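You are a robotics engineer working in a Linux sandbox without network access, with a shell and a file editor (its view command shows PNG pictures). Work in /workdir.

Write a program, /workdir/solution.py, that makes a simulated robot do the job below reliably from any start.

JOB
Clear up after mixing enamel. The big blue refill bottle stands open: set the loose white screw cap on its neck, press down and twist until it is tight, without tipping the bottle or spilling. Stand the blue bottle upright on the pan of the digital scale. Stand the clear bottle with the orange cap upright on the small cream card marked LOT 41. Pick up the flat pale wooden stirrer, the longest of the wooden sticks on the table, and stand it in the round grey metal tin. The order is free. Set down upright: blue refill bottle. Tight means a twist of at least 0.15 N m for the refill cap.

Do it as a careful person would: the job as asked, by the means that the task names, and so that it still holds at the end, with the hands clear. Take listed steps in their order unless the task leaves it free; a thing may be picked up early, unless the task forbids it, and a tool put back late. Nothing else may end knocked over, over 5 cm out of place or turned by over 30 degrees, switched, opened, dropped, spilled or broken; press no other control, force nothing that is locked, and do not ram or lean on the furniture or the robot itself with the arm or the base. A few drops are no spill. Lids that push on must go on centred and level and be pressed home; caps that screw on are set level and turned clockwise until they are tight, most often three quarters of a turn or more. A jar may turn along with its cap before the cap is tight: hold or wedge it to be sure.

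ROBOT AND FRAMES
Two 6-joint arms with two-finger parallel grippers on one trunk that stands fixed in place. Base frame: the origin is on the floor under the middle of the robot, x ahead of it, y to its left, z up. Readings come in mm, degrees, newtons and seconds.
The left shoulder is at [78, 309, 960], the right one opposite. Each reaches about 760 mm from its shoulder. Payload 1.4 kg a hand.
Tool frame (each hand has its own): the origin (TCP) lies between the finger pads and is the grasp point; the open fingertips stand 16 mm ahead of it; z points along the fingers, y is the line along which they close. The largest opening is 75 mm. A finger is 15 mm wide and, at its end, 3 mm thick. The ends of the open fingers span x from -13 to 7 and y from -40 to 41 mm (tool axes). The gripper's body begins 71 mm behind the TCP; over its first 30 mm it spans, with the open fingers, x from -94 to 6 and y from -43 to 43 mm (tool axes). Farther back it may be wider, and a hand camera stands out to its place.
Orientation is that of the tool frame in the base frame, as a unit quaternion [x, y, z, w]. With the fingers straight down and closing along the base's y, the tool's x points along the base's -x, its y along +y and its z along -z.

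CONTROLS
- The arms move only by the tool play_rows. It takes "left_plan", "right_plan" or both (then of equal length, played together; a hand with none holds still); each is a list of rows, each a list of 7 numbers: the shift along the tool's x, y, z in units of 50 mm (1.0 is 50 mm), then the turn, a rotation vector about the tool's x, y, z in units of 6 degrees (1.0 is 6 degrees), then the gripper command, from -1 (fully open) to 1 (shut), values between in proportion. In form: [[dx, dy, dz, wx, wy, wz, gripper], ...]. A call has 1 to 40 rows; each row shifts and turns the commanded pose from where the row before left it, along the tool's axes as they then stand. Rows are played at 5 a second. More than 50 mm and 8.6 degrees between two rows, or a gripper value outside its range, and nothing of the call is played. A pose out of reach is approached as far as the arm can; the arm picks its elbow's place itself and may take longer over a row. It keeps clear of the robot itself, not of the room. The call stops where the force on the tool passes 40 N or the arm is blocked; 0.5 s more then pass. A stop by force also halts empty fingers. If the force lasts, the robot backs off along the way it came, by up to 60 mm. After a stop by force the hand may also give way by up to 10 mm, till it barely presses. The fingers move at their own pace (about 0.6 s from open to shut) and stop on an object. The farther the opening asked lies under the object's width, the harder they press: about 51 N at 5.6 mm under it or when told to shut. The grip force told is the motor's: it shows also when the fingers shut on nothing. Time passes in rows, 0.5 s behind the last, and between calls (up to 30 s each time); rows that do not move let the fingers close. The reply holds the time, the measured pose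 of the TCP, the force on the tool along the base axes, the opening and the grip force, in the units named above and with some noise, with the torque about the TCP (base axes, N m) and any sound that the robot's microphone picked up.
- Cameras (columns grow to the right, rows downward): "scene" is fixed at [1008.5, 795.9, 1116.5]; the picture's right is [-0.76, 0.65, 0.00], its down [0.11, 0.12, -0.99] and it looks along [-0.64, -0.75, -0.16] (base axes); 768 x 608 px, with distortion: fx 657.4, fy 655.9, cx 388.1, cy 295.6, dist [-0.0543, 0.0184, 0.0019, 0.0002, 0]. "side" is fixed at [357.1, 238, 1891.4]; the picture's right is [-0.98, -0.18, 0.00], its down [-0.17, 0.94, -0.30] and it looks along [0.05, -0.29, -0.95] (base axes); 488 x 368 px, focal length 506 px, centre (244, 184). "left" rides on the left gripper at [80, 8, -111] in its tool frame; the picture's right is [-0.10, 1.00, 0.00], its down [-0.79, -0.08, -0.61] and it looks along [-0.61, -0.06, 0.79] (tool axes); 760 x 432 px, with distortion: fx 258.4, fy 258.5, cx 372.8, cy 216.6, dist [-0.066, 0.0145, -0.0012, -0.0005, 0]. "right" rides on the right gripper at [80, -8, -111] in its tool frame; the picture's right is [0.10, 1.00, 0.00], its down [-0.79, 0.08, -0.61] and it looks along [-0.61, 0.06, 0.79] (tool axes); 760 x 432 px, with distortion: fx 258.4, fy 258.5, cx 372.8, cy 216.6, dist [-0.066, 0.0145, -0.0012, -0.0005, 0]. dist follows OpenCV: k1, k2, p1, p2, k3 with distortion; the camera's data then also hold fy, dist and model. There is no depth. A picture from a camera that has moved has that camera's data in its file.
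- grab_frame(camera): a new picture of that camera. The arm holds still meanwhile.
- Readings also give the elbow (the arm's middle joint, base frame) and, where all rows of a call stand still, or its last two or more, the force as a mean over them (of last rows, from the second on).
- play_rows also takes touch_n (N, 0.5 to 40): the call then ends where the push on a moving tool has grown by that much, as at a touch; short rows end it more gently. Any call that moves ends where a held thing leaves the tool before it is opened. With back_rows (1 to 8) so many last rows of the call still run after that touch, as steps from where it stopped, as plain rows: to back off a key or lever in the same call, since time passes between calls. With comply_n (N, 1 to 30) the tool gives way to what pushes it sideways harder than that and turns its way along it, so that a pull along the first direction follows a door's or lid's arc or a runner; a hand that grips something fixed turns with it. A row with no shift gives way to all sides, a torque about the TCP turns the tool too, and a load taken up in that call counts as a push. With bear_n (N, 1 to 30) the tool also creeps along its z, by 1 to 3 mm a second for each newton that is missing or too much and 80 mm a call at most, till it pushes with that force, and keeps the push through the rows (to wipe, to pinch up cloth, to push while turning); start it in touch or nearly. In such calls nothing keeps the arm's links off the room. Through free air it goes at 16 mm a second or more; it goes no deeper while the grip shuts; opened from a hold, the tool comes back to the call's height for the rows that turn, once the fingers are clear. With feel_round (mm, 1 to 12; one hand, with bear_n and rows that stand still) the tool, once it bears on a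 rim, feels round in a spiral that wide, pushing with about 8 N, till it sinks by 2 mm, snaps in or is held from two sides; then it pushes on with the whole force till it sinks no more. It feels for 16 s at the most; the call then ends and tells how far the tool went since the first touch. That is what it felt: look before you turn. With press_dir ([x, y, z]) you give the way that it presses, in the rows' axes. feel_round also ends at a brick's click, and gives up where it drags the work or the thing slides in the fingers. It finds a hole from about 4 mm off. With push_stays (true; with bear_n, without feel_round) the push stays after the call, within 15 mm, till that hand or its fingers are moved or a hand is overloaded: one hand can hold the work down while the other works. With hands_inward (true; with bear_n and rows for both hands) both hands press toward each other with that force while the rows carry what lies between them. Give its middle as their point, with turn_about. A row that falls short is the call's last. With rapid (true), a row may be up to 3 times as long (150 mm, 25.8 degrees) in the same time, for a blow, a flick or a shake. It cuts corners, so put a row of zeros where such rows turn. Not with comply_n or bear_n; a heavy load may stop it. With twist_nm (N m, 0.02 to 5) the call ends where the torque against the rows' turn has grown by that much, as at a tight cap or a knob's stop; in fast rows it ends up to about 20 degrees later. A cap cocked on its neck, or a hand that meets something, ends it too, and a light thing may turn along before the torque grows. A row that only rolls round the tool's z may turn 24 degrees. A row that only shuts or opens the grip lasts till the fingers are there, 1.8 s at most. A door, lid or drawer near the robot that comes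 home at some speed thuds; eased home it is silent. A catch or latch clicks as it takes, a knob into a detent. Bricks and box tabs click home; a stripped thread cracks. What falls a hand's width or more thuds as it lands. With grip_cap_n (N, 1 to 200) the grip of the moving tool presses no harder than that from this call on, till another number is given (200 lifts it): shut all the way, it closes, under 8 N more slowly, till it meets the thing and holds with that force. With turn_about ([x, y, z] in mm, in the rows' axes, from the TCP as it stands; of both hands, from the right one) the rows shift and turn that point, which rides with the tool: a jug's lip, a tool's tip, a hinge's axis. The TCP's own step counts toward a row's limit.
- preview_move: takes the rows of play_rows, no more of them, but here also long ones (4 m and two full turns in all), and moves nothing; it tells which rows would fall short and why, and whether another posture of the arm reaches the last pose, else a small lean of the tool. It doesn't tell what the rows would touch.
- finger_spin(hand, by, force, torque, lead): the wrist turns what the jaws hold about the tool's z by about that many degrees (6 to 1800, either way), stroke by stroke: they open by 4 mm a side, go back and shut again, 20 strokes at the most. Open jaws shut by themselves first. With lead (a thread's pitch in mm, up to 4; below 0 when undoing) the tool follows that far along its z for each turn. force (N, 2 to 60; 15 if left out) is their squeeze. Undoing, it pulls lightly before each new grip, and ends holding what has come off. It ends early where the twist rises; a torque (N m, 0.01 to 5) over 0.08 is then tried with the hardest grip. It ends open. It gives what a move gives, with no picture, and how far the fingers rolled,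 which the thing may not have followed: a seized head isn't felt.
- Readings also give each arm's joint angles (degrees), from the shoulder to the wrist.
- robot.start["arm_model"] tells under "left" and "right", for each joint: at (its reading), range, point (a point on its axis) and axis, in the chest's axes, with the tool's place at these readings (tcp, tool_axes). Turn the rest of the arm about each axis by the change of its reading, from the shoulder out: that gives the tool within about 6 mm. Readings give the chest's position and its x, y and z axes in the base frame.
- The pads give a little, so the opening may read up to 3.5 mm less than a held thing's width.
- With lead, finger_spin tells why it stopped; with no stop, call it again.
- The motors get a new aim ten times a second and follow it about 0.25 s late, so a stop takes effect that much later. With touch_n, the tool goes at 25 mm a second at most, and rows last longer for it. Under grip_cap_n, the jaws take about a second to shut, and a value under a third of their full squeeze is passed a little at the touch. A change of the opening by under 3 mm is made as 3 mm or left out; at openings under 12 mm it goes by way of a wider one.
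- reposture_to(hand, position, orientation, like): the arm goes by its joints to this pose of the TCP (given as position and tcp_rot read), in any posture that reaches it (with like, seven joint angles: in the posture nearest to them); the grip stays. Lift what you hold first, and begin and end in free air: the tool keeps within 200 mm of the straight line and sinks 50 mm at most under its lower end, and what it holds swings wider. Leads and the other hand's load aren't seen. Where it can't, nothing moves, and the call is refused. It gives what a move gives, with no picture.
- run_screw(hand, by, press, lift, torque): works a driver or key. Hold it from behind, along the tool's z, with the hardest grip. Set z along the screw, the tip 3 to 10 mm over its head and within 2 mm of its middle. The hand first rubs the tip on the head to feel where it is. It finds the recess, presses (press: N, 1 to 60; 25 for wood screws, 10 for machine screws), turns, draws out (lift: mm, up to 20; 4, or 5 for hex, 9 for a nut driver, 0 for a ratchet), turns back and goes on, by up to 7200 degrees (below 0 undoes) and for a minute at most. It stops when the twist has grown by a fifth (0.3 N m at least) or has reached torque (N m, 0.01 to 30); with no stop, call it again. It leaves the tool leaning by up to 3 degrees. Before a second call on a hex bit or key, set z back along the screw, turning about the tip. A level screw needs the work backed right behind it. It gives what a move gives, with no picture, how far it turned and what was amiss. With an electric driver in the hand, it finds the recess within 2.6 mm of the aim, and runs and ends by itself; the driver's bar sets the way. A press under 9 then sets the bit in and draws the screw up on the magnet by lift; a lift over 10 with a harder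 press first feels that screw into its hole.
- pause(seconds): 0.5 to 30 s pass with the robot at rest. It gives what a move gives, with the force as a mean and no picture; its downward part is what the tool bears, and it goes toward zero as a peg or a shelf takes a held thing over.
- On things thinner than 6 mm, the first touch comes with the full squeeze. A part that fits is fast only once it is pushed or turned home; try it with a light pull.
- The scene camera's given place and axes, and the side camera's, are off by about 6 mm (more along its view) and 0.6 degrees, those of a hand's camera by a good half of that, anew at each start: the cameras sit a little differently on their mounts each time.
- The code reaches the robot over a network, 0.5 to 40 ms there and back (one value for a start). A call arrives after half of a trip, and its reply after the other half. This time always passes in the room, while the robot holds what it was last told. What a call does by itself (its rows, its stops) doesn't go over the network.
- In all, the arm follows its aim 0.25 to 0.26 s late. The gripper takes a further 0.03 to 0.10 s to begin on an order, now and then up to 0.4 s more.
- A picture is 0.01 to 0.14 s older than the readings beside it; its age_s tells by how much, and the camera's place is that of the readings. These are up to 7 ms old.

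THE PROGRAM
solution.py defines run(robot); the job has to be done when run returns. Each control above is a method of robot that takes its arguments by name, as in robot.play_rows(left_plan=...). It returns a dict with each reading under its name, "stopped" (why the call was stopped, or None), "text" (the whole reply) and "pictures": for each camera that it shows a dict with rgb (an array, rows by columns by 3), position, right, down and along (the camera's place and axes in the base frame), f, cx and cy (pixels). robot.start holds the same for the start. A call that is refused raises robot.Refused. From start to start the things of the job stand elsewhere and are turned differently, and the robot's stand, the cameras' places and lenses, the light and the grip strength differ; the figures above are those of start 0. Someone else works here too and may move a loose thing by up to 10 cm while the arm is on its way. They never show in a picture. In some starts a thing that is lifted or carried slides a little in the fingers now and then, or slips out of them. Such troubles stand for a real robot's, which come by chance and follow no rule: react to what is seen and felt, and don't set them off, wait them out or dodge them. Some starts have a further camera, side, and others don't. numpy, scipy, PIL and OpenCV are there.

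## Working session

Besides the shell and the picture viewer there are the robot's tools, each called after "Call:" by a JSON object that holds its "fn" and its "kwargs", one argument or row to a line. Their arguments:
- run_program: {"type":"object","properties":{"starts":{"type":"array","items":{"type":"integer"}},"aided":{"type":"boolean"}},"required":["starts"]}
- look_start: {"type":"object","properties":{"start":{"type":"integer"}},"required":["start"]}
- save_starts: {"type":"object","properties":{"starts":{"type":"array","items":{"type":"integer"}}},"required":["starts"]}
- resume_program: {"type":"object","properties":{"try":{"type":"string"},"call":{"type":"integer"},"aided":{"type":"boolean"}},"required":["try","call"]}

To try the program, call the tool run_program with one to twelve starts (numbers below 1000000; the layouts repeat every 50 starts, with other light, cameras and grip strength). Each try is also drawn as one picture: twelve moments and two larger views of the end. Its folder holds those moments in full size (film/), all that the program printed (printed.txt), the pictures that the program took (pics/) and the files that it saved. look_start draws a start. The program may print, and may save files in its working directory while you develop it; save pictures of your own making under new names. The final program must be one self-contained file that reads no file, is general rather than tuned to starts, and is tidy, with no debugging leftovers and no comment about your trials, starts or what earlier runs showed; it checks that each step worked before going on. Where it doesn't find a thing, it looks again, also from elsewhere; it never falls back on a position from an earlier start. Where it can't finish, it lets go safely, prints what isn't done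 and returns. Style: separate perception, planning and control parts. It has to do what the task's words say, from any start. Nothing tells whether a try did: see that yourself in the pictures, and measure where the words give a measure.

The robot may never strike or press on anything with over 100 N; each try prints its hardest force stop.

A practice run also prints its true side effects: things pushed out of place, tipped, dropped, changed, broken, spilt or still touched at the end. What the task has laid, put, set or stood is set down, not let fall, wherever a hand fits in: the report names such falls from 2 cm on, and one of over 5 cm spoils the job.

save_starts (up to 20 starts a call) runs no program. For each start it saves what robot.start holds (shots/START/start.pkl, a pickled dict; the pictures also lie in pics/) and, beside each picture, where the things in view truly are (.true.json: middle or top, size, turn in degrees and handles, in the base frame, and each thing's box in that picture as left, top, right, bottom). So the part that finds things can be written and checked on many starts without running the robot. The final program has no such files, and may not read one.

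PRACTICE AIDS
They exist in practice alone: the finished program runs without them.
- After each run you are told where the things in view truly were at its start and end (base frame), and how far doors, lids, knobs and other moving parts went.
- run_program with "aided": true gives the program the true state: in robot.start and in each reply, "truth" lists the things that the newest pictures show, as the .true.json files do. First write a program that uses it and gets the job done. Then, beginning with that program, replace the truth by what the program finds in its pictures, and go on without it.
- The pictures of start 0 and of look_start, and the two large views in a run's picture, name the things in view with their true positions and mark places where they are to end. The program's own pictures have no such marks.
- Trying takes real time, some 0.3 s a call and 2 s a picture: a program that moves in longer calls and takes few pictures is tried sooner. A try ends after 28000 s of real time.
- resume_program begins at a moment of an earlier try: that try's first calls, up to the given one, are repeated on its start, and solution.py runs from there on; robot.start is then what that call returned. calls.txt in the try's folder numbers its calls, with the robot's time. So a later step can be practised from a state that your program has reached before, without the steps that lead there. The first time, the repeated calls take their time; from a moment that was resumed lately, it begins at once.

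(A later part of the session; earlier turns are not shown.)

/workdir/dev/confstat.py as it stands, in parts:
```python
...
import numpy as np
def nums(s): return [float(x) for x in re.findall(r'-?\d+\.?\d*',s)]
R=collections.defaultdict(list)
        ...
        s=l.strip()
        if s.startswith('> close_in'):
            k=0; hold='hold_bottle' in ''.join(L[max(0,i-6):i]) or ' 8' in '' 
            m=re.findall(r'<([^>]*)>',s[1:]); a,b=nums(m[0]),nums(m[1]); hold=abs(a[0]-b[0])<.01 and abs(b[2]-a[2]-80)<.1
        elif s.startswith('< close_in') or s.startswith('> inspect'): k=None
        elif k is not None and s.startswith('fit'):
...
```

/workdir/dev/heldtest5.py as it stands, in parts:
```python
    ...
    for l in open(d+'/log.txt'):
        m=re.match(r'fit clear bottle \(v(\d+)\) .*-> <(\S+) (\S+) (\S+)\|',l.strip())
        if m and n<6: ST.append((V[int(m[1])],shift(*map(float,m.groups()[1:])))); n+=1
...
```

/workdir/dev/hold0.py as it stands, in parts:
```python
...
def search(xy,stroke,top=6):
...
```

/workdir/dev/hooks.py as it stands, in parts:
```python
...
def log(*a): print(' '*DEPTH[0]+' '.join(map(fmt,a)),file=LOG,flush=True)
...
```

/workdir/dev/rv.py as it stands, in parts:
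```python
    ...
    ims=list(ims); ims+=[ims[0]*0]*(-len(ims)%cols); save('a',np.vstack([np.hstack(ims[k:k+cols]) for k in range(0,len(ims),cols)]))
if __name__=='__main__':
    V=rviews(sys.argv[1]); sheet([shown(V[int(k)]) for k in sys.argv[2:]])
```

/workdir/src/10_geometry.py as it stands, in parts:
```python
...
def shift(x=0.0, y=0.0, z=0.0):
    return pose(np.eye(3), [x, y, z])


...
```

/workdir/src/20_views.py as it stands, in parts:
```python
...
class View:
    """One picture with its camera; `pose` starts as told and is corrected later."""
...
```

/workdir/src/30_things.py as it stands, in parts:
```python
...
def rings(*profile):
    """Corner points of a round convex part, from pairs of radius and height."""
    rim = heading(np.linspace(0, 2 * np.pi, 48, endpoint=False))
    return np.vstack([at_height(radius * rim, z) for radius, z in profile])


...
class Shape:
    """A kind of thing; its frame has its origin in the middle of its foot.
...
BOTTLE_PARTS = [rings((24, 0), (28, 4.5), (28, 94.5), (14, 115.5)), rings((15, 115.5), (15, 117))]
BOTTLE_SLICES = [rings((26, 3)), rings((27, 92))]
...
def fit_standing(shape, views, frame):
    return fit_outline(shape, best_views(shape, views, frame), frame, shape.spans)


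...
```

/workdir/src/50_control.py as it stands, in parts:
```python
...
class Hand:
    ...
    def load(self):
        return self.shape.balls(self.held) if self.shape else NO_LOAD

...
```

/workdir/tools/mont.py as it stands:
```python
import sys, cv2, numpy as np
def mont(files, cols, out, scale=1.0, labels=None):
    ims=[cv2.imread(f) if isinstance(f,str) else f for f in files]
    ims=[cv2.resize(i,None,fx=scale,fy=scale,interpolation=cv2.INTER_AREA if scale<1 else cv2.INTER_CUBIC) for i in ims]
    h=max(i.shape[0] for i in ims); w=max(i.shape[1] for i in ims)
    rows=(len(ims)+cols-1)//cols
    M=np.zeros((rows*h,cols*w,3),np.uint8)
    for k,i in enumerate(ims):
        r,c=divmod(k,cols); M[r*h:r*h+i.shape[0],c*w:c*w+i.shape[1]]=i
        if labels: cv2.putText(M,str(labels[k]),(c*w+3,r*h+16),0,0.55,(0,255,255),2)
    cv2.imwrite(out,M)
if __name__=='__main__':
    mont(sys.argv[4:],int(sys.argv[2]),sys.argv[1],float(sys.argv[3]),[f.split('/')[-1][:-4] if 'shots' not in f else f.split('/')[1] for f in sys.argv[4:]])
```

```bash
cd /workdir && cat src/40_planning.py
```

```text
# ======================================================================================
# Planning: grasps, places and ways that are in reach and leave room to everything else
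# ======================================================================================

Move = namedtuple("Move", "hand take goal cost")
Grip = namedtuple("Grip", "height opening widths force standoff slack")

GRIPS = {
    BOTTLE.name: Grip(height=80, opening=75, widths=(52, 59), force=28, standoff=105, slack=4.0),
    HARDENER.name: Grip(height=60, opening=68, widths=(33.5, 41), force=22, standoff=95, slack=4.0),
    CAP.name: Grip(height=16, opening=52, widths=(25, 33), force=25, standoff=70, slack=0.0),
    STIRRER.name: Grip(height=0, opening=32, widths=(2, 12), force=30, standoff=70, slack=4.0),
}
NO_LOAD = np.zeros((0, 4))
CAMERA_IN_TOOL = (80, 0, -111)
STROKE = radians(np.linspace(-75, 75, 7))
SEAT_HEIGHT = 123.5
TWIST_HEIGHT = 138.0
TWIST_OPENING = 44.0
HOLD_STANDOFF = 80.0
STICK_ENTRY = 85.0
RELAY_COST = 5.0
TIGHT_TWIST = 0.4


def stick_grasps():
    """Tool poses in the lying stirrer's frame, by tilt, way round and end; and what speaks against the tilt."""
    tilt, flip, end = combinations(radians(np.arange(0, 41, 8)), [0, np.pi], [0, np.pi])
    corners = aim(-56 * at_height(heading(end), 0.0), end, tilt)
    return corners @ pose(turn(2, flip), [-7, 0, -16]), (tilt / radians(35)) ** 2


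STICK_GRASPS, STICK_STEEPNESS = stick_grasps()


def back(poses, distance):
    """Tool poses drawn back along the fingers."""
    return poses @ shift(z=-distance)


def raised(poses, height):
    return pose(poses[..., :3, :3], poses[..., :3, 3] + np.multiply.outer(height, UP))


def upright(frame, foot):
    """A thing's pose, set level and shifted so that its foot is at this point."""
    return pose(turn(2, bearing(frame[:2, 1]) - np.pi / 2), foot)


def between_fingers(tool, shape, frame):
    """The pose in the tool frame of a thing that the fingers have centred and squared up."""
    squared = upright(tool, frame[:3, 3])
    held = inverse(tool) @ (half_turned(squared) if squared[:3, 0] @ frame[:3, 0] < 0 else squared)
    held[1, 3] = -held[1, 2] * GRIPS[shape.name].height
    return held


def cheapest(costs, what):
    index = np.unravel_index(np.argmin(costs), np.shape(costs))
    if not np.isfinite(np.asarray(costs)[index]):
        raise Setback(f"no arm finds room {what}")
    return index


def polyline(corners, count):
    """Points along legs between corners (second last axis), `count` to a leg."""
    parts = np.arange(1, count + 1)[:, None] / count
    legs = corners[..., :-1, None, :] * (1 - parts) + corners[..., 1:, None, :] * parts
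    return np.concatenate([corners[..., :1, :], legs.reshape(*corners.shape[:-2], -1, corners.shape[-1])], -2)


class Planner:
    """Rates candidate poses by the arm's leeway and by the room around it, and picks the best."""

    def __init__(self, hands, bench):
        self.hands, self.bench = hands, bench

    def other(self, hand):
        return next(other for other in self.hands.values() if other is not hand)

    def beside(self, hand):
        """The balls of the other arm, as it stands."""
        other = self.other(hand)
        centres, radii = other.balls(other.angles)
        return centres, padded(radii)

    def room(self, hand, angles, opening, load=NO_LOAD, but=(), low=True, beside=None):
        """The least distance from an arm to the table, the things, its own shoulder and the other arm.

        With `low`, the fingertips and the load are meant to come near the table. `beside` holds
        the other arm's balls, if it has to be reckoned with.
        """
        centres, radii = hand.balls(angles, opening, load)
        tips = np.flatnonzero(np.vstack([gripper_balls(opening), load])[:, 2] > -20)
        above = centres[..., 2] - self.bench.level
        above[..., tips] += 30 * low
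        room = np.minimum(self.bench.room(centres, but), above) - radii
        own = centres[..., :-LINK_BALLS, :] - hand.arm.base
        to_shoulder = np.maximum(norm(own[..., :2], axis=-1) - 80, own[..., 2] - 45) - radii[:-LINK_BALLS]
        room[..., :-LINK_BALLS] = np.minimum(room[..., :-LINK_BALLS], to_shoulder)
        if beside is not None:
            theirs, sizes = beside
            near = np.all((centres > theirs.min(0) - 220) & (centres < theirs.max(0) + 220), -1)
            apart = np.full(room.shape, np.inf)
            apart[near] = (cdist(centres[near], theirs) - sizes).min(1)
            room = np.minimum(room, apart - padded(radii))
        return room.min(-1)

    def strain(self, hand, angles, opening, wanted=25.0, **options):
        """What speaks against these angles; infinite where the arm can't take them."""
        leeway = hand.arm.leeway(angles)
        cost, reached = np.full(leeway.shape, np.inf), leeway > 2
        room = self.room(hand, angles[reached], opening, **options)
        cramped = (4 * np.maximum(1 - room / wanted, 0)) ** 2 + (np.maximum(14 - leeway[reached], 0) / 6) ** 2
        cost[reached] = np.where(room > -3, cramped, np.inf)
        return cost

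    def cost(self, hand, poses, opening, **options):
        return self.strain(hand, hand.angles_for(poses), opening, **options)

    def approach_cost(self, hand, poses, shape, onto=()):
        """The cost of coming to these grasps along the fingers, and of lifting from there."""
        grip = GRIPS[shape.name]
        stages = [poses, back(poses, grip.standoff / 2), back(poses, grip.standoff), raised(poses, 25.0)]
        return self.cost(hand, np.array(stages), grip.opening, but=[shape.name, *onto]).max(0)

    def grasps_around(self, hand, shape, foot, tilts, onto=()):
        """Grasps of a round thing for each tilt (rows) and swing about it (columns), with their costs."""
        swings, tilts = radians(np.arange(-120, 121, 15)), radians(tilts)[:, None]
        azimuths = bearing(foot[:2] - hand.arm.base[:2]) + swings
        if shape is CAP:
            poses = raised(back(aim(foot, azimuths, tilts), 8), 2 + 8 * np.cos(tilts) + 7 * np.sin(tilts))
        else:
            poses = aim(foot + GRIPS[shape.name].height * UP, azimuths, tilts)
        awkward = (swings / radians(70)) ** 2 + ((tilts - radians(5)) / radians(30)) ** 2
        return poses, self.approach_cost(hand, poses, shape, onto) + awkward

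    def move(self, shape, goal, onto=()):
        """The hand and the tool poses with which to take a round thing and stand it at a point."""
        tilts = np.arange(0, 41, 5) if shape is CAP else np.arange(-10, 61, 10)
        moves = []
        for hand in self.hands.values():
            takes, take_costs = self.grasps_around(hand, shape, self.bench.where(shape)[:3, 3], tilts, onto)
            leave_costs = self.grasps_around(hand, shape, goal, tilts, onto)[1]
            moves += [Move(hand, takes[k, take.argmin()], goal, take.min() + leave.min())
                      for k, (take, leave) in enumerate(zip(take_costs, leave_costs))]
        return moves[cheapest([move.cost for move in moves], f"to move the {shape.name}")[0]]

    def leave(self, hand, goal, onto=()):
        """The tool pose that stands a round thing, as it lies in the hand, upright at a point."""
        shape, foot = hand.shape, hand.pose @ hand.held
        swing = wrapped(bearing(hand.pose[:2, 1]) - np.pi / 2 - bearing(foot[:2, 3] - hand.arm.base[:2]))
        turns = radians(np.arange(-120, 121, 15))
        azimuths = bearing(goal[:2] - hand.arm.base[:2]) + turns
        across = hand.held[:3, :3].T @ [0, 1, 0]
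        poses = pose(turn(2, azimuths + np.pi / 2 - bearing(across)), goal) @ inverse(hand.held)
        costs = self.approach_cost(hand, poses, shape, onto) + (turns / radians(70)) ** 2 + np.abs(turns - swing) / 4
        return poses[cheapest(costs, f"to set the {shape.name} down")]

    def carry(self, hand, leave):
        """Angles along a low way on which a held thing stays upright, ending a little above `leave`."""
        shape, start = hand.shape, hand.pose
        first, last = start[:3, 3], leave[:3, 3]
        length, ahead = norm(last[:2] - first[:2]), heading(bearing(last - first))
        part, aside, lift = combinations([0.0, 0.3, 0.55, 0.8], np.arange(-180, 181, 60), [0, 25, 60, 105, 140])
        via = first[:2] + np.outer(part * length, ahead) + np.outer(aside, [-ahead[1], ahead[0]])
        low, high = first[2] + lift, np.maximum(first[2] + lift, last[2] + 20)
        corners = np.stack([at_height(np.tile(first[:2], (len(via), 1)), low), at_height(via, low),
                            at_height(via, high), at_height(np.tile(last[:2], (len(via), 1)), high),
                            np.tile(last + 20 * UP, (len(via), 1))], 1)
        points = polyline(corners, 8)
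        steps = norm(np.diff(points, axis=1), axis=-1)
        done = np.cumsum(np.pad(steps, ((0, 0), (1, 0))), 1) / (steps.sum(1, keepdims=True) + 1e-6)
        radial = bearing(points[..., :2] - hand.arm.base[:2])
        level = [wrapped(bearing(end[:2, 1]) - np.pi / 2 - bearing(end[:2, 3] - hand.arm.base[:2]))
                 for end in (start, leave)]
        turned = radial + level[0] + done * (level[1] - level[0]) + np.pi / 2 - bearing(leave[:2, 1])
        angles = hand.angles_for(pose(turn(2, turned) @ leave[:3, :3], points))
        costs = self.strain(hand, angles, hand.opening, 18.0, load=hand.load, but=[shape.name],
                            beside=self.beside(hand))
        costs = costs.max(1) + costs.mean(1) + (steps * (points[:, 1:, 2] - first[2] + 60)).sum(1) / 6000
        costs[self.bench.inland[self.bench.grid.index(via)] < np.minimum(40, np.abs(aside))] = np.inf
        return angles[cheapest(costs, f"to carry the {shape.name}")]

    def travel(self, hand, target):
        """Angles along a way from where the hand is to a tool pose, up over everything on the table."""
        ends = np.array([hand.angles, hand.angles_for(target)])
        if hand.arm.leeway(ends[1]) < 0:
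            raise Setback("a pose is out of reach")
        height, pull = combinations([0, 130, 190, 250], [0, 50, 110, 170])
        stops = []
        for angles in ends:
            tool = hand.pose_at(angles)
            inward = at_height(np.outer(pull, unit(hand.arm.base[:2] - tool[:2, 3])), 0.0)
            lift = np.maximum(self.bench.level + height - tool[2, 3], 0)
            found = hand.angles_for(raised(pose(tool[:3, :3], tool[:3, 3] + inward), lift))
            found = np.vstack([angles, found[hand.arm.leeway(found) > 2]])
            stops.append(np.unique(found.round(4), axis=0))
        one, two = combinations(*[np.arange(len(found)) for found in stops])
        paths = polyline(np.stack(np.broadcast_arrays(ends[0], stops[0][one], stops[1][two], ends[1]), 1), 8)
        room = self.room(hand, paths, hand.opening, hand.load, hand.holding, False, self.beside(hand))
        points = hand.arm.forward(paths)[..., :3, 3]
        steps = norm(np.diff(points, axis=1), axis=-1) + 100 * np.abs(np.diff(paths, axis=1)).max(-1)
        level_steps = norm(np.diff(points[..., :2], axis=1), axis=-1)
        skimming = level_steps * ramp(points[:, 1:, 2] - self.bench.level, 190, 120)
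        costs = (steps * (1 + (np.maximum(50 - room[:, 1:], 0) / 12) ** 2) + 2 * skimming).sum(1)
        costs[room.min(1) < min(8, room[0, 0] - 3, room[0, -1] - 3)] = np.inf
        return paths[cheapest(costs, "for a way")]

    def holds(self, holder, spots):
        """Side grasps, camera up, that hold the bottle at each spot while its cap is twisted."""
        swings = radians(np.r_[-90:-49:4, 50:91:4])
        azimuths = bearing(spots[:, None, :2] - holder.arm.base[:2]) + swings
        poses = aim(spots[:, None] + 82 * UP, azimuths, radians(68)) @ pose(turn(2, np.pi), [0, 0, -5])
        stages = np.array([poses, raised(poses, HOLD_STANDOFF)])
        return poses, self.cost(holder, stages, FULL_OPENING, wanted=20.0, but=[BOTTLE.name, CAP.name]).max(0)

    def strokes(self, capper, spots):
        """Tool poses of a clockwise stroke on the cap of a bottle at each spot."""
        azimuths = bearing(spots[:, None, :2] - capper.arm.base[:2]) - STROKE
        return aim(spots[:, None] + TWIST_HEIGHT * UP, azimuths, 0.0)

    def twist_costs(self, capper, spots):
        poses = self.strokes(capper, spots)
        stages = np.concatenate([poses[:, ::3], raised(poses[:, :1], 40.0), raised(poses[:, -1:], 40.0)], 1)
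        return self.cost(capper, stages, TWIST_OPENING, but=[BOTTLE.name, CAP.name]).max(1)

    def twist(self, spot):
        """Which hand twists the cap of the bottle at this spot, and the grasp with which the other holds it."""
        plans = []
        for capper in self.hands.values():
            holder = self.other(capper)
            (poses,), (costs,) = self.holds(holder, spot[None])
            costs += self.twist_costs(capper, spot[None])
            centres, radii = capper.balls(capper.angles_for(self.strokes(capper, spot[None])[0]), TWIST_OPENING)
            beside = centres.reshape(-1, 3), np.tile(padded(radii), len(centres))
            costs += self.cost(holder, poses, 56, wanted=15.0, but=[BOTTLE.name, CAP.name], beside=beside)
            plans.append((capper, poses[costs.argmin()], costs.min()))
        return plans[cheapest([plan[2] for plan in plans], "to twist the cap")[0]]

    def free_spots(self, shape):
        """Points of the table where a thing can be put without touching another."""
        bench = self.bench
        spots = at_height(bench.grid.points()[::4, ::4][bench.inland[::4, ::4] > shape.radius + 17], bench.level)
        room = np.min([bench.room(spots + z * UP, [shape.name]) for z in (30, 60)], 0)
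        apart = np.min([other.distance(frame, spots) for name, (other, frame) in bench.places.items()
                        if name != shape.name], 0)
        return spots[(apart > shape.radius + 22) & (room > 30)]

    def work_spot(self):
        """Where the bottle should stand to be capped: where it is, or the nearest better place."""
        bench, here = self.bench, self.bench.where(BOTTLE)[:3, 3]
        spots = self.free_spots(BOTTLE)
        spots = np.vstack([here, spots[norm(spots[:, None, :2] - bench.bases, axis=-1).max(1) < 620]])
        costs = np.min([self.twist_costs(capper, spots) + self.holds(self.other(capper), spots)[1].min(1)
                        for capper in self.hands.values()], 0)
        detours = np.r_[0, 5 + norm(spots[1:] - here, axis=1) / 100]
        bounds, costs = costs + detours, np.full(len(spots), np.inf)
        for k in np.argsort(bounds)[:70]:
            if bounds[k] < costs.min() - 0.5:
                costs[k] = self.capping_cost(spots[k]) + detours[k]
        return spots[cheapest(costs, "to work on the bottle")]

    def capping_cost(self, spot):
        """What it takes to bring the bottle to a spot, and to put its cap on and twist it there."""
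        with self.bench.supposing(), suppress(Setback):
            cost = self.move(BOTTLE, spot).cost / 2 if norm(spot - self.bench.where(BOTTLE)[:3, 3]) > 1 else 0
            self.bench.note(BOTTLE, shift(*spot))
            if CAP.name in self.bench.places:
                cost += self.move(CAP, spot + NECK_HEIGHT * UP, [BOTTLE.name]).cost / 2
            return cost + self.twist(spot)[2]
        return np.inf

    def stick_entries(self, hand, held):
        """Tool poses that have the stirrer, as it lies in the hand, deep in the tin; with costs and ways out."""
        tipward = -np.sign(inverse(held)[0, 3])
        lean, toward, spin = combinations(radians([0, 7, 13, 18]), radians(np.arange(0, 360, 30)),
                                          radians(np.arange(0, 360, 15)))
        axes = turn(2, toward) @ turn(1, lean) @ turn(2, spin - toward) @ turn(1, tipward * np.pi / 2)
        outward = -tipward * axes[:, :, 0]
        middle = self.bench.where(TIN)[:3, 3] + 40 * UP + outward * (70 - 31)
        poses = pose(axes, middle) @ inverse(held)
        above = pose(poses[:, :3, :3], poses[:, :3, 3] + STICK_ENTRY * outward)
        costs = self.cost(hand, np.array([poses, above, back(poses, 45)]), 32, but=[STIRRER.name]).max(0)
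        return poses, above, costs + (lean / radians(9)) ** 2

    def stick_costs(self, hand, frames):
        """The costs of each of the stirrer's grasps (columns) where it lies in these ways (rows)."""
        return self.approach_cost(hand, frames[:, None] @ STICK_GRASPS, STIRRER) + STICK_STEEPNESS

    def stick_move(self):
        """How to take the lying stirrer for the tin; if that is awkward, how to lay it down elsewhere first."""
        frame, moves = self.bench.where(STIRRER), []
        spots = self.free_spots(STIRRER)
        spots = spots[np.argsort(norm(spots - frame[:3, 3], axis=1))[:240:8]]
        spot, yaw = combinations(np.arange(len(spots)), radians(np.arange(0, 360, 20)))
        others = pose(turn(2, yaw), spots[spot])
        for hand in self.hands.values():
            takes = self.stick_costs(hand, frame[None])[0]
            if np.isfinite(takes.min()):
                entries = np.repeat([self.stick_entries(hand, held)[2].min() for held in inverse(STICK_GRASPS[::2])], 2)
                direct = takes + entries
                moves.append(Move(hand, frame @ STICK_GRASPS[direct.argmin()], None, direct.min()))
                if direct.min() > RELAY_COST and len(others):
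                    there = self.stick_costs(hand, others)
                    onward = (there + entries).min(1) + norm(others[:, :3, 3] - frame[:3, 3], axis=1) / 200
                    relayed = takes + there + onward[:, None] + RELAY_COST
                    other, grasp = np.unravel_index(relayed.argmin(), relayed.shape)
                    moves.append(Move(hand, frame @ STICK_GRASPS[grasp], others[other], relayed.min()))
        return moves[cheapest([move.cost for move in moves] + [np.inf], "to move the stirrer")[0]]

    def order(self, shapes):
        """The order in which these things, being put away, are least in each other's way."""
        def cost(order):
            total = 0.0
            with self.bench.supposing(), suppress(Setback):
                for shape in order:
                    goal = self.bench.goal(shape)
                    total += (self.stick_move() if shape is STIRRER else self.move(shape, goal)).cost
                    self.bench.note(STANDING_STIRRER if shape is STIRRER else shape, shift(*goal))
                return total
            return np.inf

        return min(permutations(shapes), key=cost)

    def viewpoints(self, hand, point, tilt=15.0, toward=None):
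        """Tool poses from which a hand's camera sees a point, the best first."""
        swing, tilts, distance = combinations(radians(np.arange(-60, 61, 20)), radians(np.arange(0, 61, 12)),
                                              [110, 160, 220, 300, 400])
        azimuths = bearing(point[:2] - hand.arm.base[:2]) + swing
        poses = aim(point, azimuths, tilts) @ pose(np.eye(3), -np.outer(distance, UP))
        costs = self.cost(hand, poses, hand.opening, wanted=60.0, low=False, beside=self.beside(hand))
        costs += distance / 60 + (swing / radians(50)) ** 2 + ((degrees(tilts) - tilt) / 20) ** 2
        costs += 20 * ramp(poses[:, 2, 3] - self.bench.level, 160, 100)
        other, eyes = self.other(hand), place(poses, [CAMERA_IN_TOOL])
        theirs, sizes = other.balls(other.angles)
        sights = point + (eyes - point) * np.linspace(0.2, 1, 9)[:, None]
        hidden = (cdist(sights.reshape(-1, 3), theirs) - sizes).min(1).reshape(len(poses), -1).min(1)
        costs += 8 * ramp(np.minimum(hidden, self.bench.room(sights).min(1)), 20, 0)
        if toward is not None:
            costs += 6 * np.sin(azimuths - toward) ** 2
        return poses[np.argsort(costs)[:np.isfinite(costs).sum()]]
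```

```bash
cd /workdir && sed -n 95,237p src/10_geometry.py
```

```text
def bearing(vector):
    return np.arctan2(vector[..., 1], vector[..., 0])


def wrapped(angle):
    return (angle + np.pi) % (2 * np.pi) - np.pi


def unit(vector):
    return vector / norm(vector, axis=-1, keepdims=True)


def at_height(xy, z):
    xy = np.asarray(xy, float)
    return np.concatenate([xy, np.broadcast_to(z, xy.shape[:-1])[..., None]], -1)


def combinations(*axes):
    return [grid.ravel() for grid in np.meshgrid(*axes, indexing="ij")]


class Arm:
    """Closed-form kinematics over azimuth, shoulder, elbow, wrist pitch, wrist yaw and roll."""

    JOINTS = [0, 1, 3, 4, 5, 6]

    def __init__(self, model, chest):
        points = np.array(model["point"])[self.JOINTS] + chest
        axes = np.array(model["axis"])[self.JOINTS]
        tool = pose(Rotation.from_matrix(np.array(model["tool_axes"]).T).as_matrix(),
                    np.array(model["tcp"]) + chest)
        wrist = points[5] + axes[5] * ((points[4] - points[5]) @ axes[5])
        outward = np.cross(axes[1], UP)
        self.base = at_height(points[0, :2], points[1, 2])
        self.stand = shift(*self.base)
        self.wrist_in_tool = place(inverse(tool), wrist)
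        joints = (np.array([*points[1:4], wrist]) - self.base) @ np.array([outward, UP]).T
        self.shoulder_out = joints[0, 0]
        links = np.diff(joints, axis=0)
        self.lengths = norm(links, axis=1)
        upper, fore = np.arctan2(links[:2, 0], links[:2, 1])
        azimuth = bearing(outward)
        pitch, yaw, roll = self._wrist_angles(azimuth, tool[:3, :3])
        angles = np.array([azimuth, upper, fore - upper, pitch - fore, yaw, roll])
        yaw_axis = (turn(2, azimuth) @ turn(1, pitch))[:, 0]
        self.signs = np.sign([axes[0, 2], 1, 1, 1, axes[4] @ yaw_axis, axes[5] @ tool[:3, 2]])
        self.zero = angles - self.signs * radians(model["at"])[self.JOINTS]
        ends = self.zero[:, None] + self.signs[:, None] * radians(model["range"])[self.JOINTS]
        self.low, self.high = ends.min(1), ends.max(1)

    def angles(self, readings):
        return self.zero + self.signs * radians(readings)[self.JOINTS]

    @staticmethod
    def _wrist_angles(azimuth, rot):
        local = turn(2, -azimuth) @ rot
        pitch = np.arctan2(local[..., 0, 2], local[..., 2, 2]) % (2 * np.pi)
        yaw = -np.arcsin(np.clip(local[..., 1, 2], -1, 1))
        rest = turn(1, -pitch) @ local
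        return pitch, yaw, np.arctan2(-rest[..., 0, 1], rest[..., 0, 0])

    def links(self, angles):
        """Shoulder, elbow, wrist-pitch joint and wrist; the wrist link's axes; the tool's pose."""
        slopes = np.cumsum(angles[..., 1:4], -1)
        zero = np.zeros_like(slopes[..., :1])
        out = self.shoulder_out + np.cumsum(np.concatenate([zero, self.lengths * np.sin(slopes)], -1), -1)
        rise = np.cumsum(np.concatenate([zero, self.lengths * np.cos(slopes)], -1), -1)
        joints = place(self.stand, at_height(out[..., None] * heading(angles[..., :1]), rise))
        link = self.stand[:3, :3] @ turn(2, angles[..., 0]) @ turn(1, slopes[..., 2])
        rot = link @ turn(0, angles[..., 4]) @ turn(2, angles[..., 5])
        return joints, link, pose(rot, joints[..., 3, :] - rot @ self.wrist_in_tool)

    def forward(self, angles):
        return self.links(np.asarray(angles))[2]

    def backward(self, tool):
        """Elbow-up angles for tool poses; out of reach, the elbow comes out below zero."""
        tool = inverse(self.stand) @ tool
        wrist = tool[..., :3, 3] + tool[..., :3, :3] @ self.wrist_in_tool
        azimuth = bearing(wrist)
        pitch, yaw, roll = self._wrist_angles(azimuth, tool[..., :3, :3])
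        upper, fore, last = self.lengths
        out = norm(wrist[..., :2], axis=-1) - self.shoulder_out - last * np.sin(pitch)
        rise = wrist[..., 2] - last * np.cos(pitch)
        cosine = (out ** 2 + rise ** 2 - upper ** 2 - fore ** 2) / (2 * upper * fore)
        elbow = np.arccos(np.clip(cosine, -1, 1)) - np.maximum(cosine - 1, 0)
        shoulder = np.arctan2(out, rise) - np.arctan2(fore * np.sin(elbow), upper + fore * np.cos(elbow))
        return np.stack([azimuth, shoulder, elbow, pitch - shoulder - elbow, yaw, roll], -1)

    def levers(self, angles):
        """The lever (mm) with which the hand's weight turns each joint."""
        joints, link, tool = self.links(angles)
        weight = tool[..., :3, 3] + tool[..., :3, :3] @ np.array([-38.0, 0, -130])
        axes = np.stack([link[..., 1]] * 4 + [link[..., 0], tool[..., :3, 2]], -2)
        levers = (axes * np.cross(weight[..., None, :] - joints[..., [0, 0, 1, 2, 3, 3], :], -UP)).sum(-1)
        return levers * [0, 1, 1, 1, 1, 1]

    def leeway(self, angles):
        """How far (degrees) the worst joint is from its end or the elbow from being stretched."""
        room = np.minimum(angles - self.low, self.high - angles).min(-1)
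        return degrees(np.minimum(room, (angles[..., 2] - radians(14)) / 2))


def gripper_hulls(opening):
    """Corner points, in the tool frame, of the convex parts that the hand's camera sees."""
    half = opening / 2
    fingers = [[(x, sign * (half + y), z) for z, xs, ys in (
        (17, (-8, 8), (0, 3)), (-46, (-70, 9), (0, 25)), (-70, (-96, 10), (0, 25)))
        for x in xs for y in ys] for sign in (-1, 1)]
    rail = [(x, y, z) for x in (-96, 10) for y in (-46, 46) for z in (-60, -100)]
    return [np.array(part, float) for part in (*fingers, rail)]


def gripper_balls(opening):
    """Balls (x, y, z, radius) in the tool frame that cover the fingers, body and camera."""
    rows = ((12, 2, 4, (-3, 3)), (-2, 4, 6, (-10, 1)), (-18, 7, 8, (-25, -12, 0)),
            (-34, 10, 11, (-42, -22, -2)), (-48, 12, 13, (-64, -44, -24, -4)),
            (-62, 13, 14, (-84, -58, -31, -4)))
    balls = [(x, sign * (opening / 2 + y), z, radius)
             for z, y, radius, xs in rows for x in xs for sign in (-1, 1)]
    balls += [(x, y, -74, 17) for x in (-80, -56, -31, -6) for y in (-32, 0, 32)]
    balls += [(-44, 0, z, 36) for z in (-105, -135, -170)] + [(-78, 0, -100, 18)]
    balls += [(x, 0, -124, 10) for x in (0, 20, 40, 60)] + [(85, y, -121, 17) for y in (-9, 9)]
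    return np.array(balls, float)


def arm_balls(arm, angles, tool_balls):
    """Centres and radii of the balls that cover a whole arm with the given balls at its tool."""
    joints, link, tool = arm.links(angles)
    parts = np.array([0.15, 0.4, 0.65, 0.9])[:, None]
    upper, fore = (joints[..., k, None, :] * (1 - parts) + joints[..., k + 1, None, :] * parts for k in (0, 1))
    motor = joints[..., 3, :] + link @ np.array([-65.0, 0, -5])
    centres = np.concatenate([place(tool, tool_balls[:, :3]), motor[..., None, :],
                              joints[..., 1:3, :], fore, upper], -2)
    return centres, np.concatenate([tool_balls[:, 3], [46, 52, 48], np.full(8, 42)])


def padded(radii):
    """The radii of an arm's balls, with the further room that the robot keeps between its arms."""
    extra = np.concatenate([[5, 50, 10], np.linspace(40, 10, 4), np.linspace(20, 35, 4)])
    return radii + np.pad(extra, (len(radii) - LINK_BALLS, 0))
```

```bash
cd /workdir; grep -n -B14 -A14 'SHORT' runs/033_start3849/log.txt | cut -c1-330 | head -60; sed -n 1,94p src/10_geometry.py | grep -n -A12 'def straight\|class Setback\|class Shortfall'; cat dev/load.py
```

```text
328-   look left v61 
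329-   > inspect blue bottle (v61) #386 t444 c46
330-    fit blue bottle (v61) <573.9 80.0 779.1|0.0 0.0 y-23> -> <575.7 79.6 779.1|0.0 0.0 y-23> 0.37 1.00 TRUE [565.0, 79.0, 844.0] tilt 0 yaw -53.0
331-   < inspect = (v61) 
332-> put_away clear bottle #386 t444 c46
333- > inspect card #386 t444 c46
334-  > watch right [378.3  -4.  761.4] #386 t444 c46
335-   look right v62 
336-  < watch = (v62) 
337-  fit card (v62) <378.3 -4.0 761.1|0.0 0.0 y92> -> <378.3 -4.0 761.1|0.0 0.0 y92> 0.56 1.00 TRUE [366.0, -5.0, 760.0] tilt 0 yaw 2.0
338- < inspect = (v62) 
339- > stand clear bottle f card #389 t449 c47
340-  > pick clear bottle f #389 t449 c47
341-   > withdraw left #389 t449 c47
342:    SHORT (left hand out of reach, approached as far as the arm can: row 20 (row 20: joint 4 at its end (1 is at the shoulder); short by 9.0 mm and 2.0 degrees))
343-   ! withdraw the left arm fell short by 9.0 mm and 2.0 degrees
344-  ! pick the left arm fell short by 9.0 mm and 2.0 degrees
345- ! stand the left arm fell short by 9.0 mm and 2.0 degrees
346-! put_away the left arm fell short by 9.0 mm and 2.0 degrees
347-> recover #390 t454 c47
348- slide <223.7 458.6 1022.1|3.1 2.4 y-136> F[2, 1, 1] M[0.03, -0.01, 0.07] w74.7/0 
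349- > withdraw left #391 t455 c47
350- slide <313.0 -67.3 965.1|17.3 15.8 y-137> F[-1, -2, 1] M[-0.01, 0.04, 0.03] w75.0/0 
351- > withdraw right #392 t456 c47
352-> put_away stirrer #393 t460 c47
353- > inspect tin #393 t460 c47
354-  > watch right [ 638.5 -161.   796.1] #393 t460 c47
355-   look right v63 
356-  < watch = (v63) 
25:class Setback(Exception):
26-    """A step did not work out and has to be tried again or given up."""
27-
28-
29:class Shortfall(Setback):
30-    """An arm stayed short of a pose that it was told to take."""
31-
32-
33-# ======================================================================================
34-# Geometry and kinematics (mm and radians; a pose is a 4 x 4 matrix in the base frame)
35-# ======================================================================================
36-
37-def turn(axis, angle):
38-    """Rotation matrices about the x (0), y (1) or z (2) axis, for any shape of angle."""
39-    angle = np.asarray(angle, float)
40-    i, j = (axis + 1) % 3, (axis + 2) % 3
41-    rot = np.zeros(angle.shape + (3, 3))
--
83:def straight(start, end, count):
84-    """Poses along the straight way between two poses, both included."""
85-    return start @ nudge(np.linspace(0, 1, count + 1)[:, None] * gap(start, end))
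86-
87-
88-def aim(point, azimuth, tilt):
89-    """Tool pose with level closing axis and fingers tilted from straight down toward azimuth."""
90-    return pose(turn(2, azimuth) @ turn(1, np.pi - np.asarray(tilt)), point)
91-
92-
93-def heading(angle):
94-    return np.stack([np.cos(angle), np.sin(angle)], -1)
import sys,pickle,json,glob,time; sys.path.insert(0,'/workdir'); sys.path.insert(0,'/workdir/tools')
import types
S=types.ModuleType('S'); exec(compile('\n\n'.join(open(f).read() for f in sorted(glob.glob('/workdir/src/*.py'))),'S','exec'),S.__dict__)
globals().update({k:v for k,v in S.__dict__.items() if not k.startswith('__')})
from mont import mont
np.set_printoptions(suppress=True,precision=1,linewidth=160)
def load_views(f):
    out=[]
    for d in pickle.load(open(f,'rb')):
        v=View.__new__(View); v.__dict__.update({k:x for k,x in d.items() if k!='specks'}); v.tints={}; out.append(v)
    return out
def start(n): 
    import os
    return pickle.load(open('/workdir/shots/%d/start.pkl'%(n if os.path.exists('/workdir/shots/%d'%n) else n%50),'rb'))
def arms_of(st): return {s:Arm(st['arm_model'][s],np.array(st['chest position'])) for s in SIDES}
def start_views(st):
    A=arms_of(st); return [View(st['pictures'][s],s,A[s].angles(st[s+'_joint angles'])) for s in SIDES]
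def truth0(n):
    th={}
    for k in (n%50,)+tuple(int(x.split('/')[-1]) for x in glob.glob('/workdir/shots/*') if int(x.split('/')[-1])%50==n%50):
        for f in glob.glob(f'/workdir/shots/{k}/pics/*.true.json'):
            for t in json.load(open(f))['things']: th[t['name']]=t
    return th
import os
def survey_of(n):
    f=f'/workdir/cache/cal{n}.pkl'
    if not os.path.exists(f): f=sorted(glob.glob(f'/workdir/runs/*_start{n}/cal.pkl'))[-1]
    return load_views(f.replace('cal','views')), pickle.load(open(f,'rb'))
SURVEYED=[0,1,3,5,6,8,13,14,20,26,29,30,47]
def save(name,rgb): cv2.imwrite(f'/workdir/view/{name}.png',np.ascontiguousarray(np.clip(rgb,0,255).astype(np.uint8)[...,::-1]))

def truth_xy(n):
    T=truth0(n); o={}
    pan=np.array(T['digital scale pan']['top'][:2]); a=radians(T['digital scale pan']['yaw']-90); R=turn(2,a)[:2,:2]
    o['blue bottle']=T['blue refill bottle']['centre'][:2]; o['white cap']=T['refill cap']['centre'][:2] if 'refill cap' in T else pan+R@[-22,210]
    o['clear bottle']=T['hardener bottle']['centre'][:2]; o['tin']=T['stick tin']['centre'][:2]; o['card']=T['lot card']['centre'][:2]
    o['scale']=pan+R@[18,0]; o['stirrer']=T['wooden stirrer']['centre'][:2]
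    return {k:np.array(v,float) for k,v in o.items()}
def overlay(shape,v,frame,size=300,R=None,pad=1.25):
    P,px,nn=shape.outline(v,frame); c=(px.max(0)+px.min(0))/2; r=R or (px.max(0)-px.min(0)).max()/2*pad; k=size/2/r
    im=cv2.warpAffine(v.rgb,np.array([[k,0,size/2-k*c[0]],[0,k,size/2-k*c[1]]]),(size,size),flags=cv2.INTER_CUBIC)
    for p in (px-c)*k+size/2:
        x,y=np.rint(p).astype(int)
        if 0<=x<size-1 and 0<=y<size-1: im[y:y+2,x:x+2]=(255,0,0) if shape is not HARDENER else (0,255,0)
    return im
```

```bash
cd /workdir && cat dev/rv.py | head -30; cat > dev/holdtest.py <<'E'
import sys; sys.path.insert(0,'dev')
from load import *
import re
def nums(s): return [float(x) for x in re.findall(r'-?\d+\.?\d*',s)]
def views(run,want):
    out={}; f=open(f'runs/{run}/views.pkl','rb')
    while True:
        try: d=pickle.load(f)
        except EOFError: break
        if d.get('no') in want:
            v=View.__new__(View); im=cv2.imdecode(d.pop('png'),-1); v.__dict__.update(d); v.rgb=im[...,:3].copy(); v.open=im[...,3].copy(); v.tints={}; out[d['no']]=v
    return out
if __name__=='__main__':
  for d in sorted(glob.glob('runs/03[123]*')):
    L=open(d+'/log.txt').read().splitlines(); k=None; items=[]
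    for i,l in enumerate(L):
        s=l.strip()
        if s.startswith('> close_in'):
            m=re.findall(r'<([^>]*)>',s[1:]); a,b=nums(m[0]),nums(m[1]); k=0 if abs(a[0]-b[0])<.01 and abs(b[2]-a[2]-80)<.1 else None
        elif s.startswith('< close_in') or s.startswith('> inspect'): k=None
        elif k is not None and s.startswith('fit'):
            items.append((int(re.search(r'\(v(\d+)',s).group(1)),nums(re.findall(r'<([^>]*)>',s.replace('->',''))[0]),nums(s.split('TRUE')[1])[:2])); k+=1
    items=items[:3]; V=views(d[5:],[i[0] for i in items]); o=[]
    for n,f,t in items[1:]:
        for z in (120,122,123.5,125):
            sh=Shape("blue bottle", BOTTLE_PARTS + [rings((15, z), (15, z+16))], blueness, BOTTLE_SLICES, 0.18)
            r=fit_standing(sh,[V[n]],shift(*f[:3])); o.append('%.2f'%r[1])
        o.append('|')
    # thing absent: look for it 20 and 40 mm aside
    for dx in ((22,0),(0,22),(-22,0),(0,-22)):
        o.append('%.2f'%fit_standing(sh,[V[n]],shift(f[0]+dx[0],f[1]+dx[1],f[2]))[1])
    print(d[5:],*o)
E
python3 dev/holdtest.py
```

```text
import sys; sys.path.insert(0,'/workdir/dev')
from load import *
def run_dir(tag): return sorted(glob.glob('/workdir/runs/%s'%(tag if '_' in tag else '*_start'+tag)))[-1]
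def rviews(tag):
    f=open(run_dir(tag)+'/views.pkl','rb'); out={}
    while True:
        try: d=pickle.load(f)
        except (EOFError,pickle.UnpicklingError): return out
        if isinstance(d,list): return dict(enumerate(load_views(run_dir(tag)+'/views.pkl')))
        im=cv2.imdecode(d.pop('png'),-1); v=View.__new__(View); v.__dict__.update(d,rgb=np.ascontiguousarray(im[...,:3]),open=np.ascontiguousarray(im[...,3]),tints={}); out[v.no]=v
def rstate(tag): return pickle.load(open(run_dir(tag)+'/state.pkl','rb'))
def shown(v,w=500,mask=True,marks=()):
    im=v.rgb.copy()
    if mask: 
        e=cv2.morphologyEx(v.open,cv2.MORPH_GRADIENT,np.ones((2,2),np.uint8))>0; im[e]=(0,255,255)
    for sh,f in marks:
        for p in sh.outline(v,f)[1]: cv2.circle(im,tuple(np.rint(p).astype(int).tolist()),1,(255,0,0),-1)
    im=cv2.resize(im,(w,w*432//760),interpolation=cv2.INTER_AREA); cv2.putText(im,str(v.no),(4,16),0,0.6,(255,255,0),2); return im
def sheet(ims,cols=3):
    ims=list(ims); ims+=[ims[0]*0]*(-len(ims)%cols); save('a',np.vstack([np.hstack(ims[k:k+cols]) for k in range(0,len(ims),cols)]))
if __name__=='__main__':
    V=rviews(sys.argv[1]); sheet([shown(V[int(k)]) for k in sys.argv[2:]])
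031_start1421 0.32 0.40 0.40 0.35 | 0.25 0.35 0.40 0.31 | 0.05 0.01 0.07 0.05
031_start1927 0.34 0.40 0.39 0.33 | 0.29 0.37 0.37 0.27 | 0.04 0.03 0.06 0.06
031_start2028 0.34 0.42 0.40 0.36 | 0.25 0.36 0.32 0.27 | 0.06 0.04 0.18 0.03
031_start2130 0.36 0.45 0.42 0.33 | 0.29 0.40 0.33 0.29 | 0.02 0.04 0.05 0.01
031_start2231 0.30 0.40 0.39 0.32 | 0.22 0.34 0.35 0.26 | 0.03 0.04 0.07 0.03
031_start2332 0.32 0.40 0.41 0.38 | 0.25 0.36 0.37 0.28 | 0.05 0.04 0.05 0.01
031_start2433 0.32 0.43 0.42 0.35 | 0.29 0.39 0.43 0.33 | 0.06 0.02 0.07 0.07
031_start2534 0.31 0.38 0.40 0.34 | 0.23 0.35 0.37 0.27 | 0.03 0.03 0.05 0.00
032_start2028 0.37 0.45 0.43 0.37 | 0.26 0.38 0.33 0.29 | 0.04 0.05 0.16 0.03
032_start2636 0.29 0.40 0.40 0.32 | 0.20 0.30 0.32 0.24 | 0.06 0.03 0.03 0.04
032_start2737 0.33 0.44 0.43 0.32 | 0.24 0.34 0.30 0.22 | 0.04 0.06 0.02 0.07
032_start2838 0.33 0.42 0.43 0.35 | 0.27 0.35 0.38 0.27 | 0.03 0.03 0.04 0.01
032_start2939 0.31 0.39 0.42 0.38 | 0.23 0.29 0.39 0.27 | 0.05 0.07 0.04 0.01
032_start3040 0.28 0.40 0.41 0.35 | 0.25 0.34 0.35 0.25 | 0.05 0.06 0.05 0.02
032_start3141 0.29 0.40 0.44 0.38 | 0.23 0.31 0.39 0.28 | 0.04 0.03 0.08 0.01
032_start3242 0.28 0.39 0.40 0.33 | 0.21 0.29 0.36 0.27 | 0.03 0.01 0.15 0.02
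033_start3343 0.26 0.34 0.37 0.33 | 0.18 0.28 0.35 0.25 | 0.04 0.03 0.02 0.02
033_start3444 0.28 0.39 0.41 0.36 | 0.24 0.34 0.39 0.30 | 0.03 0.04 0.08 0.04
033_start3545 0.31 0.43 0.45 0.37 | 0.28 0.37 0.40 0.31 | 0.06 0.12 0.03 0.02
033_start3646 0.31 0.39 0.41 0.38 | 0.21 0.33 0.39 0.30 | 0.01 0.06 0.05 0.08
033_start3748 0.32 0.42 0.42 0.37 | 0.23 0.32 0.35 0.25 | 0.01 0.04 0.03 0.02
033_start3849 0.34 0.44 0.41 0.32 | 0.25 0.35 0.31 0.26 | 0.01 0.04 0.06 0.03
```

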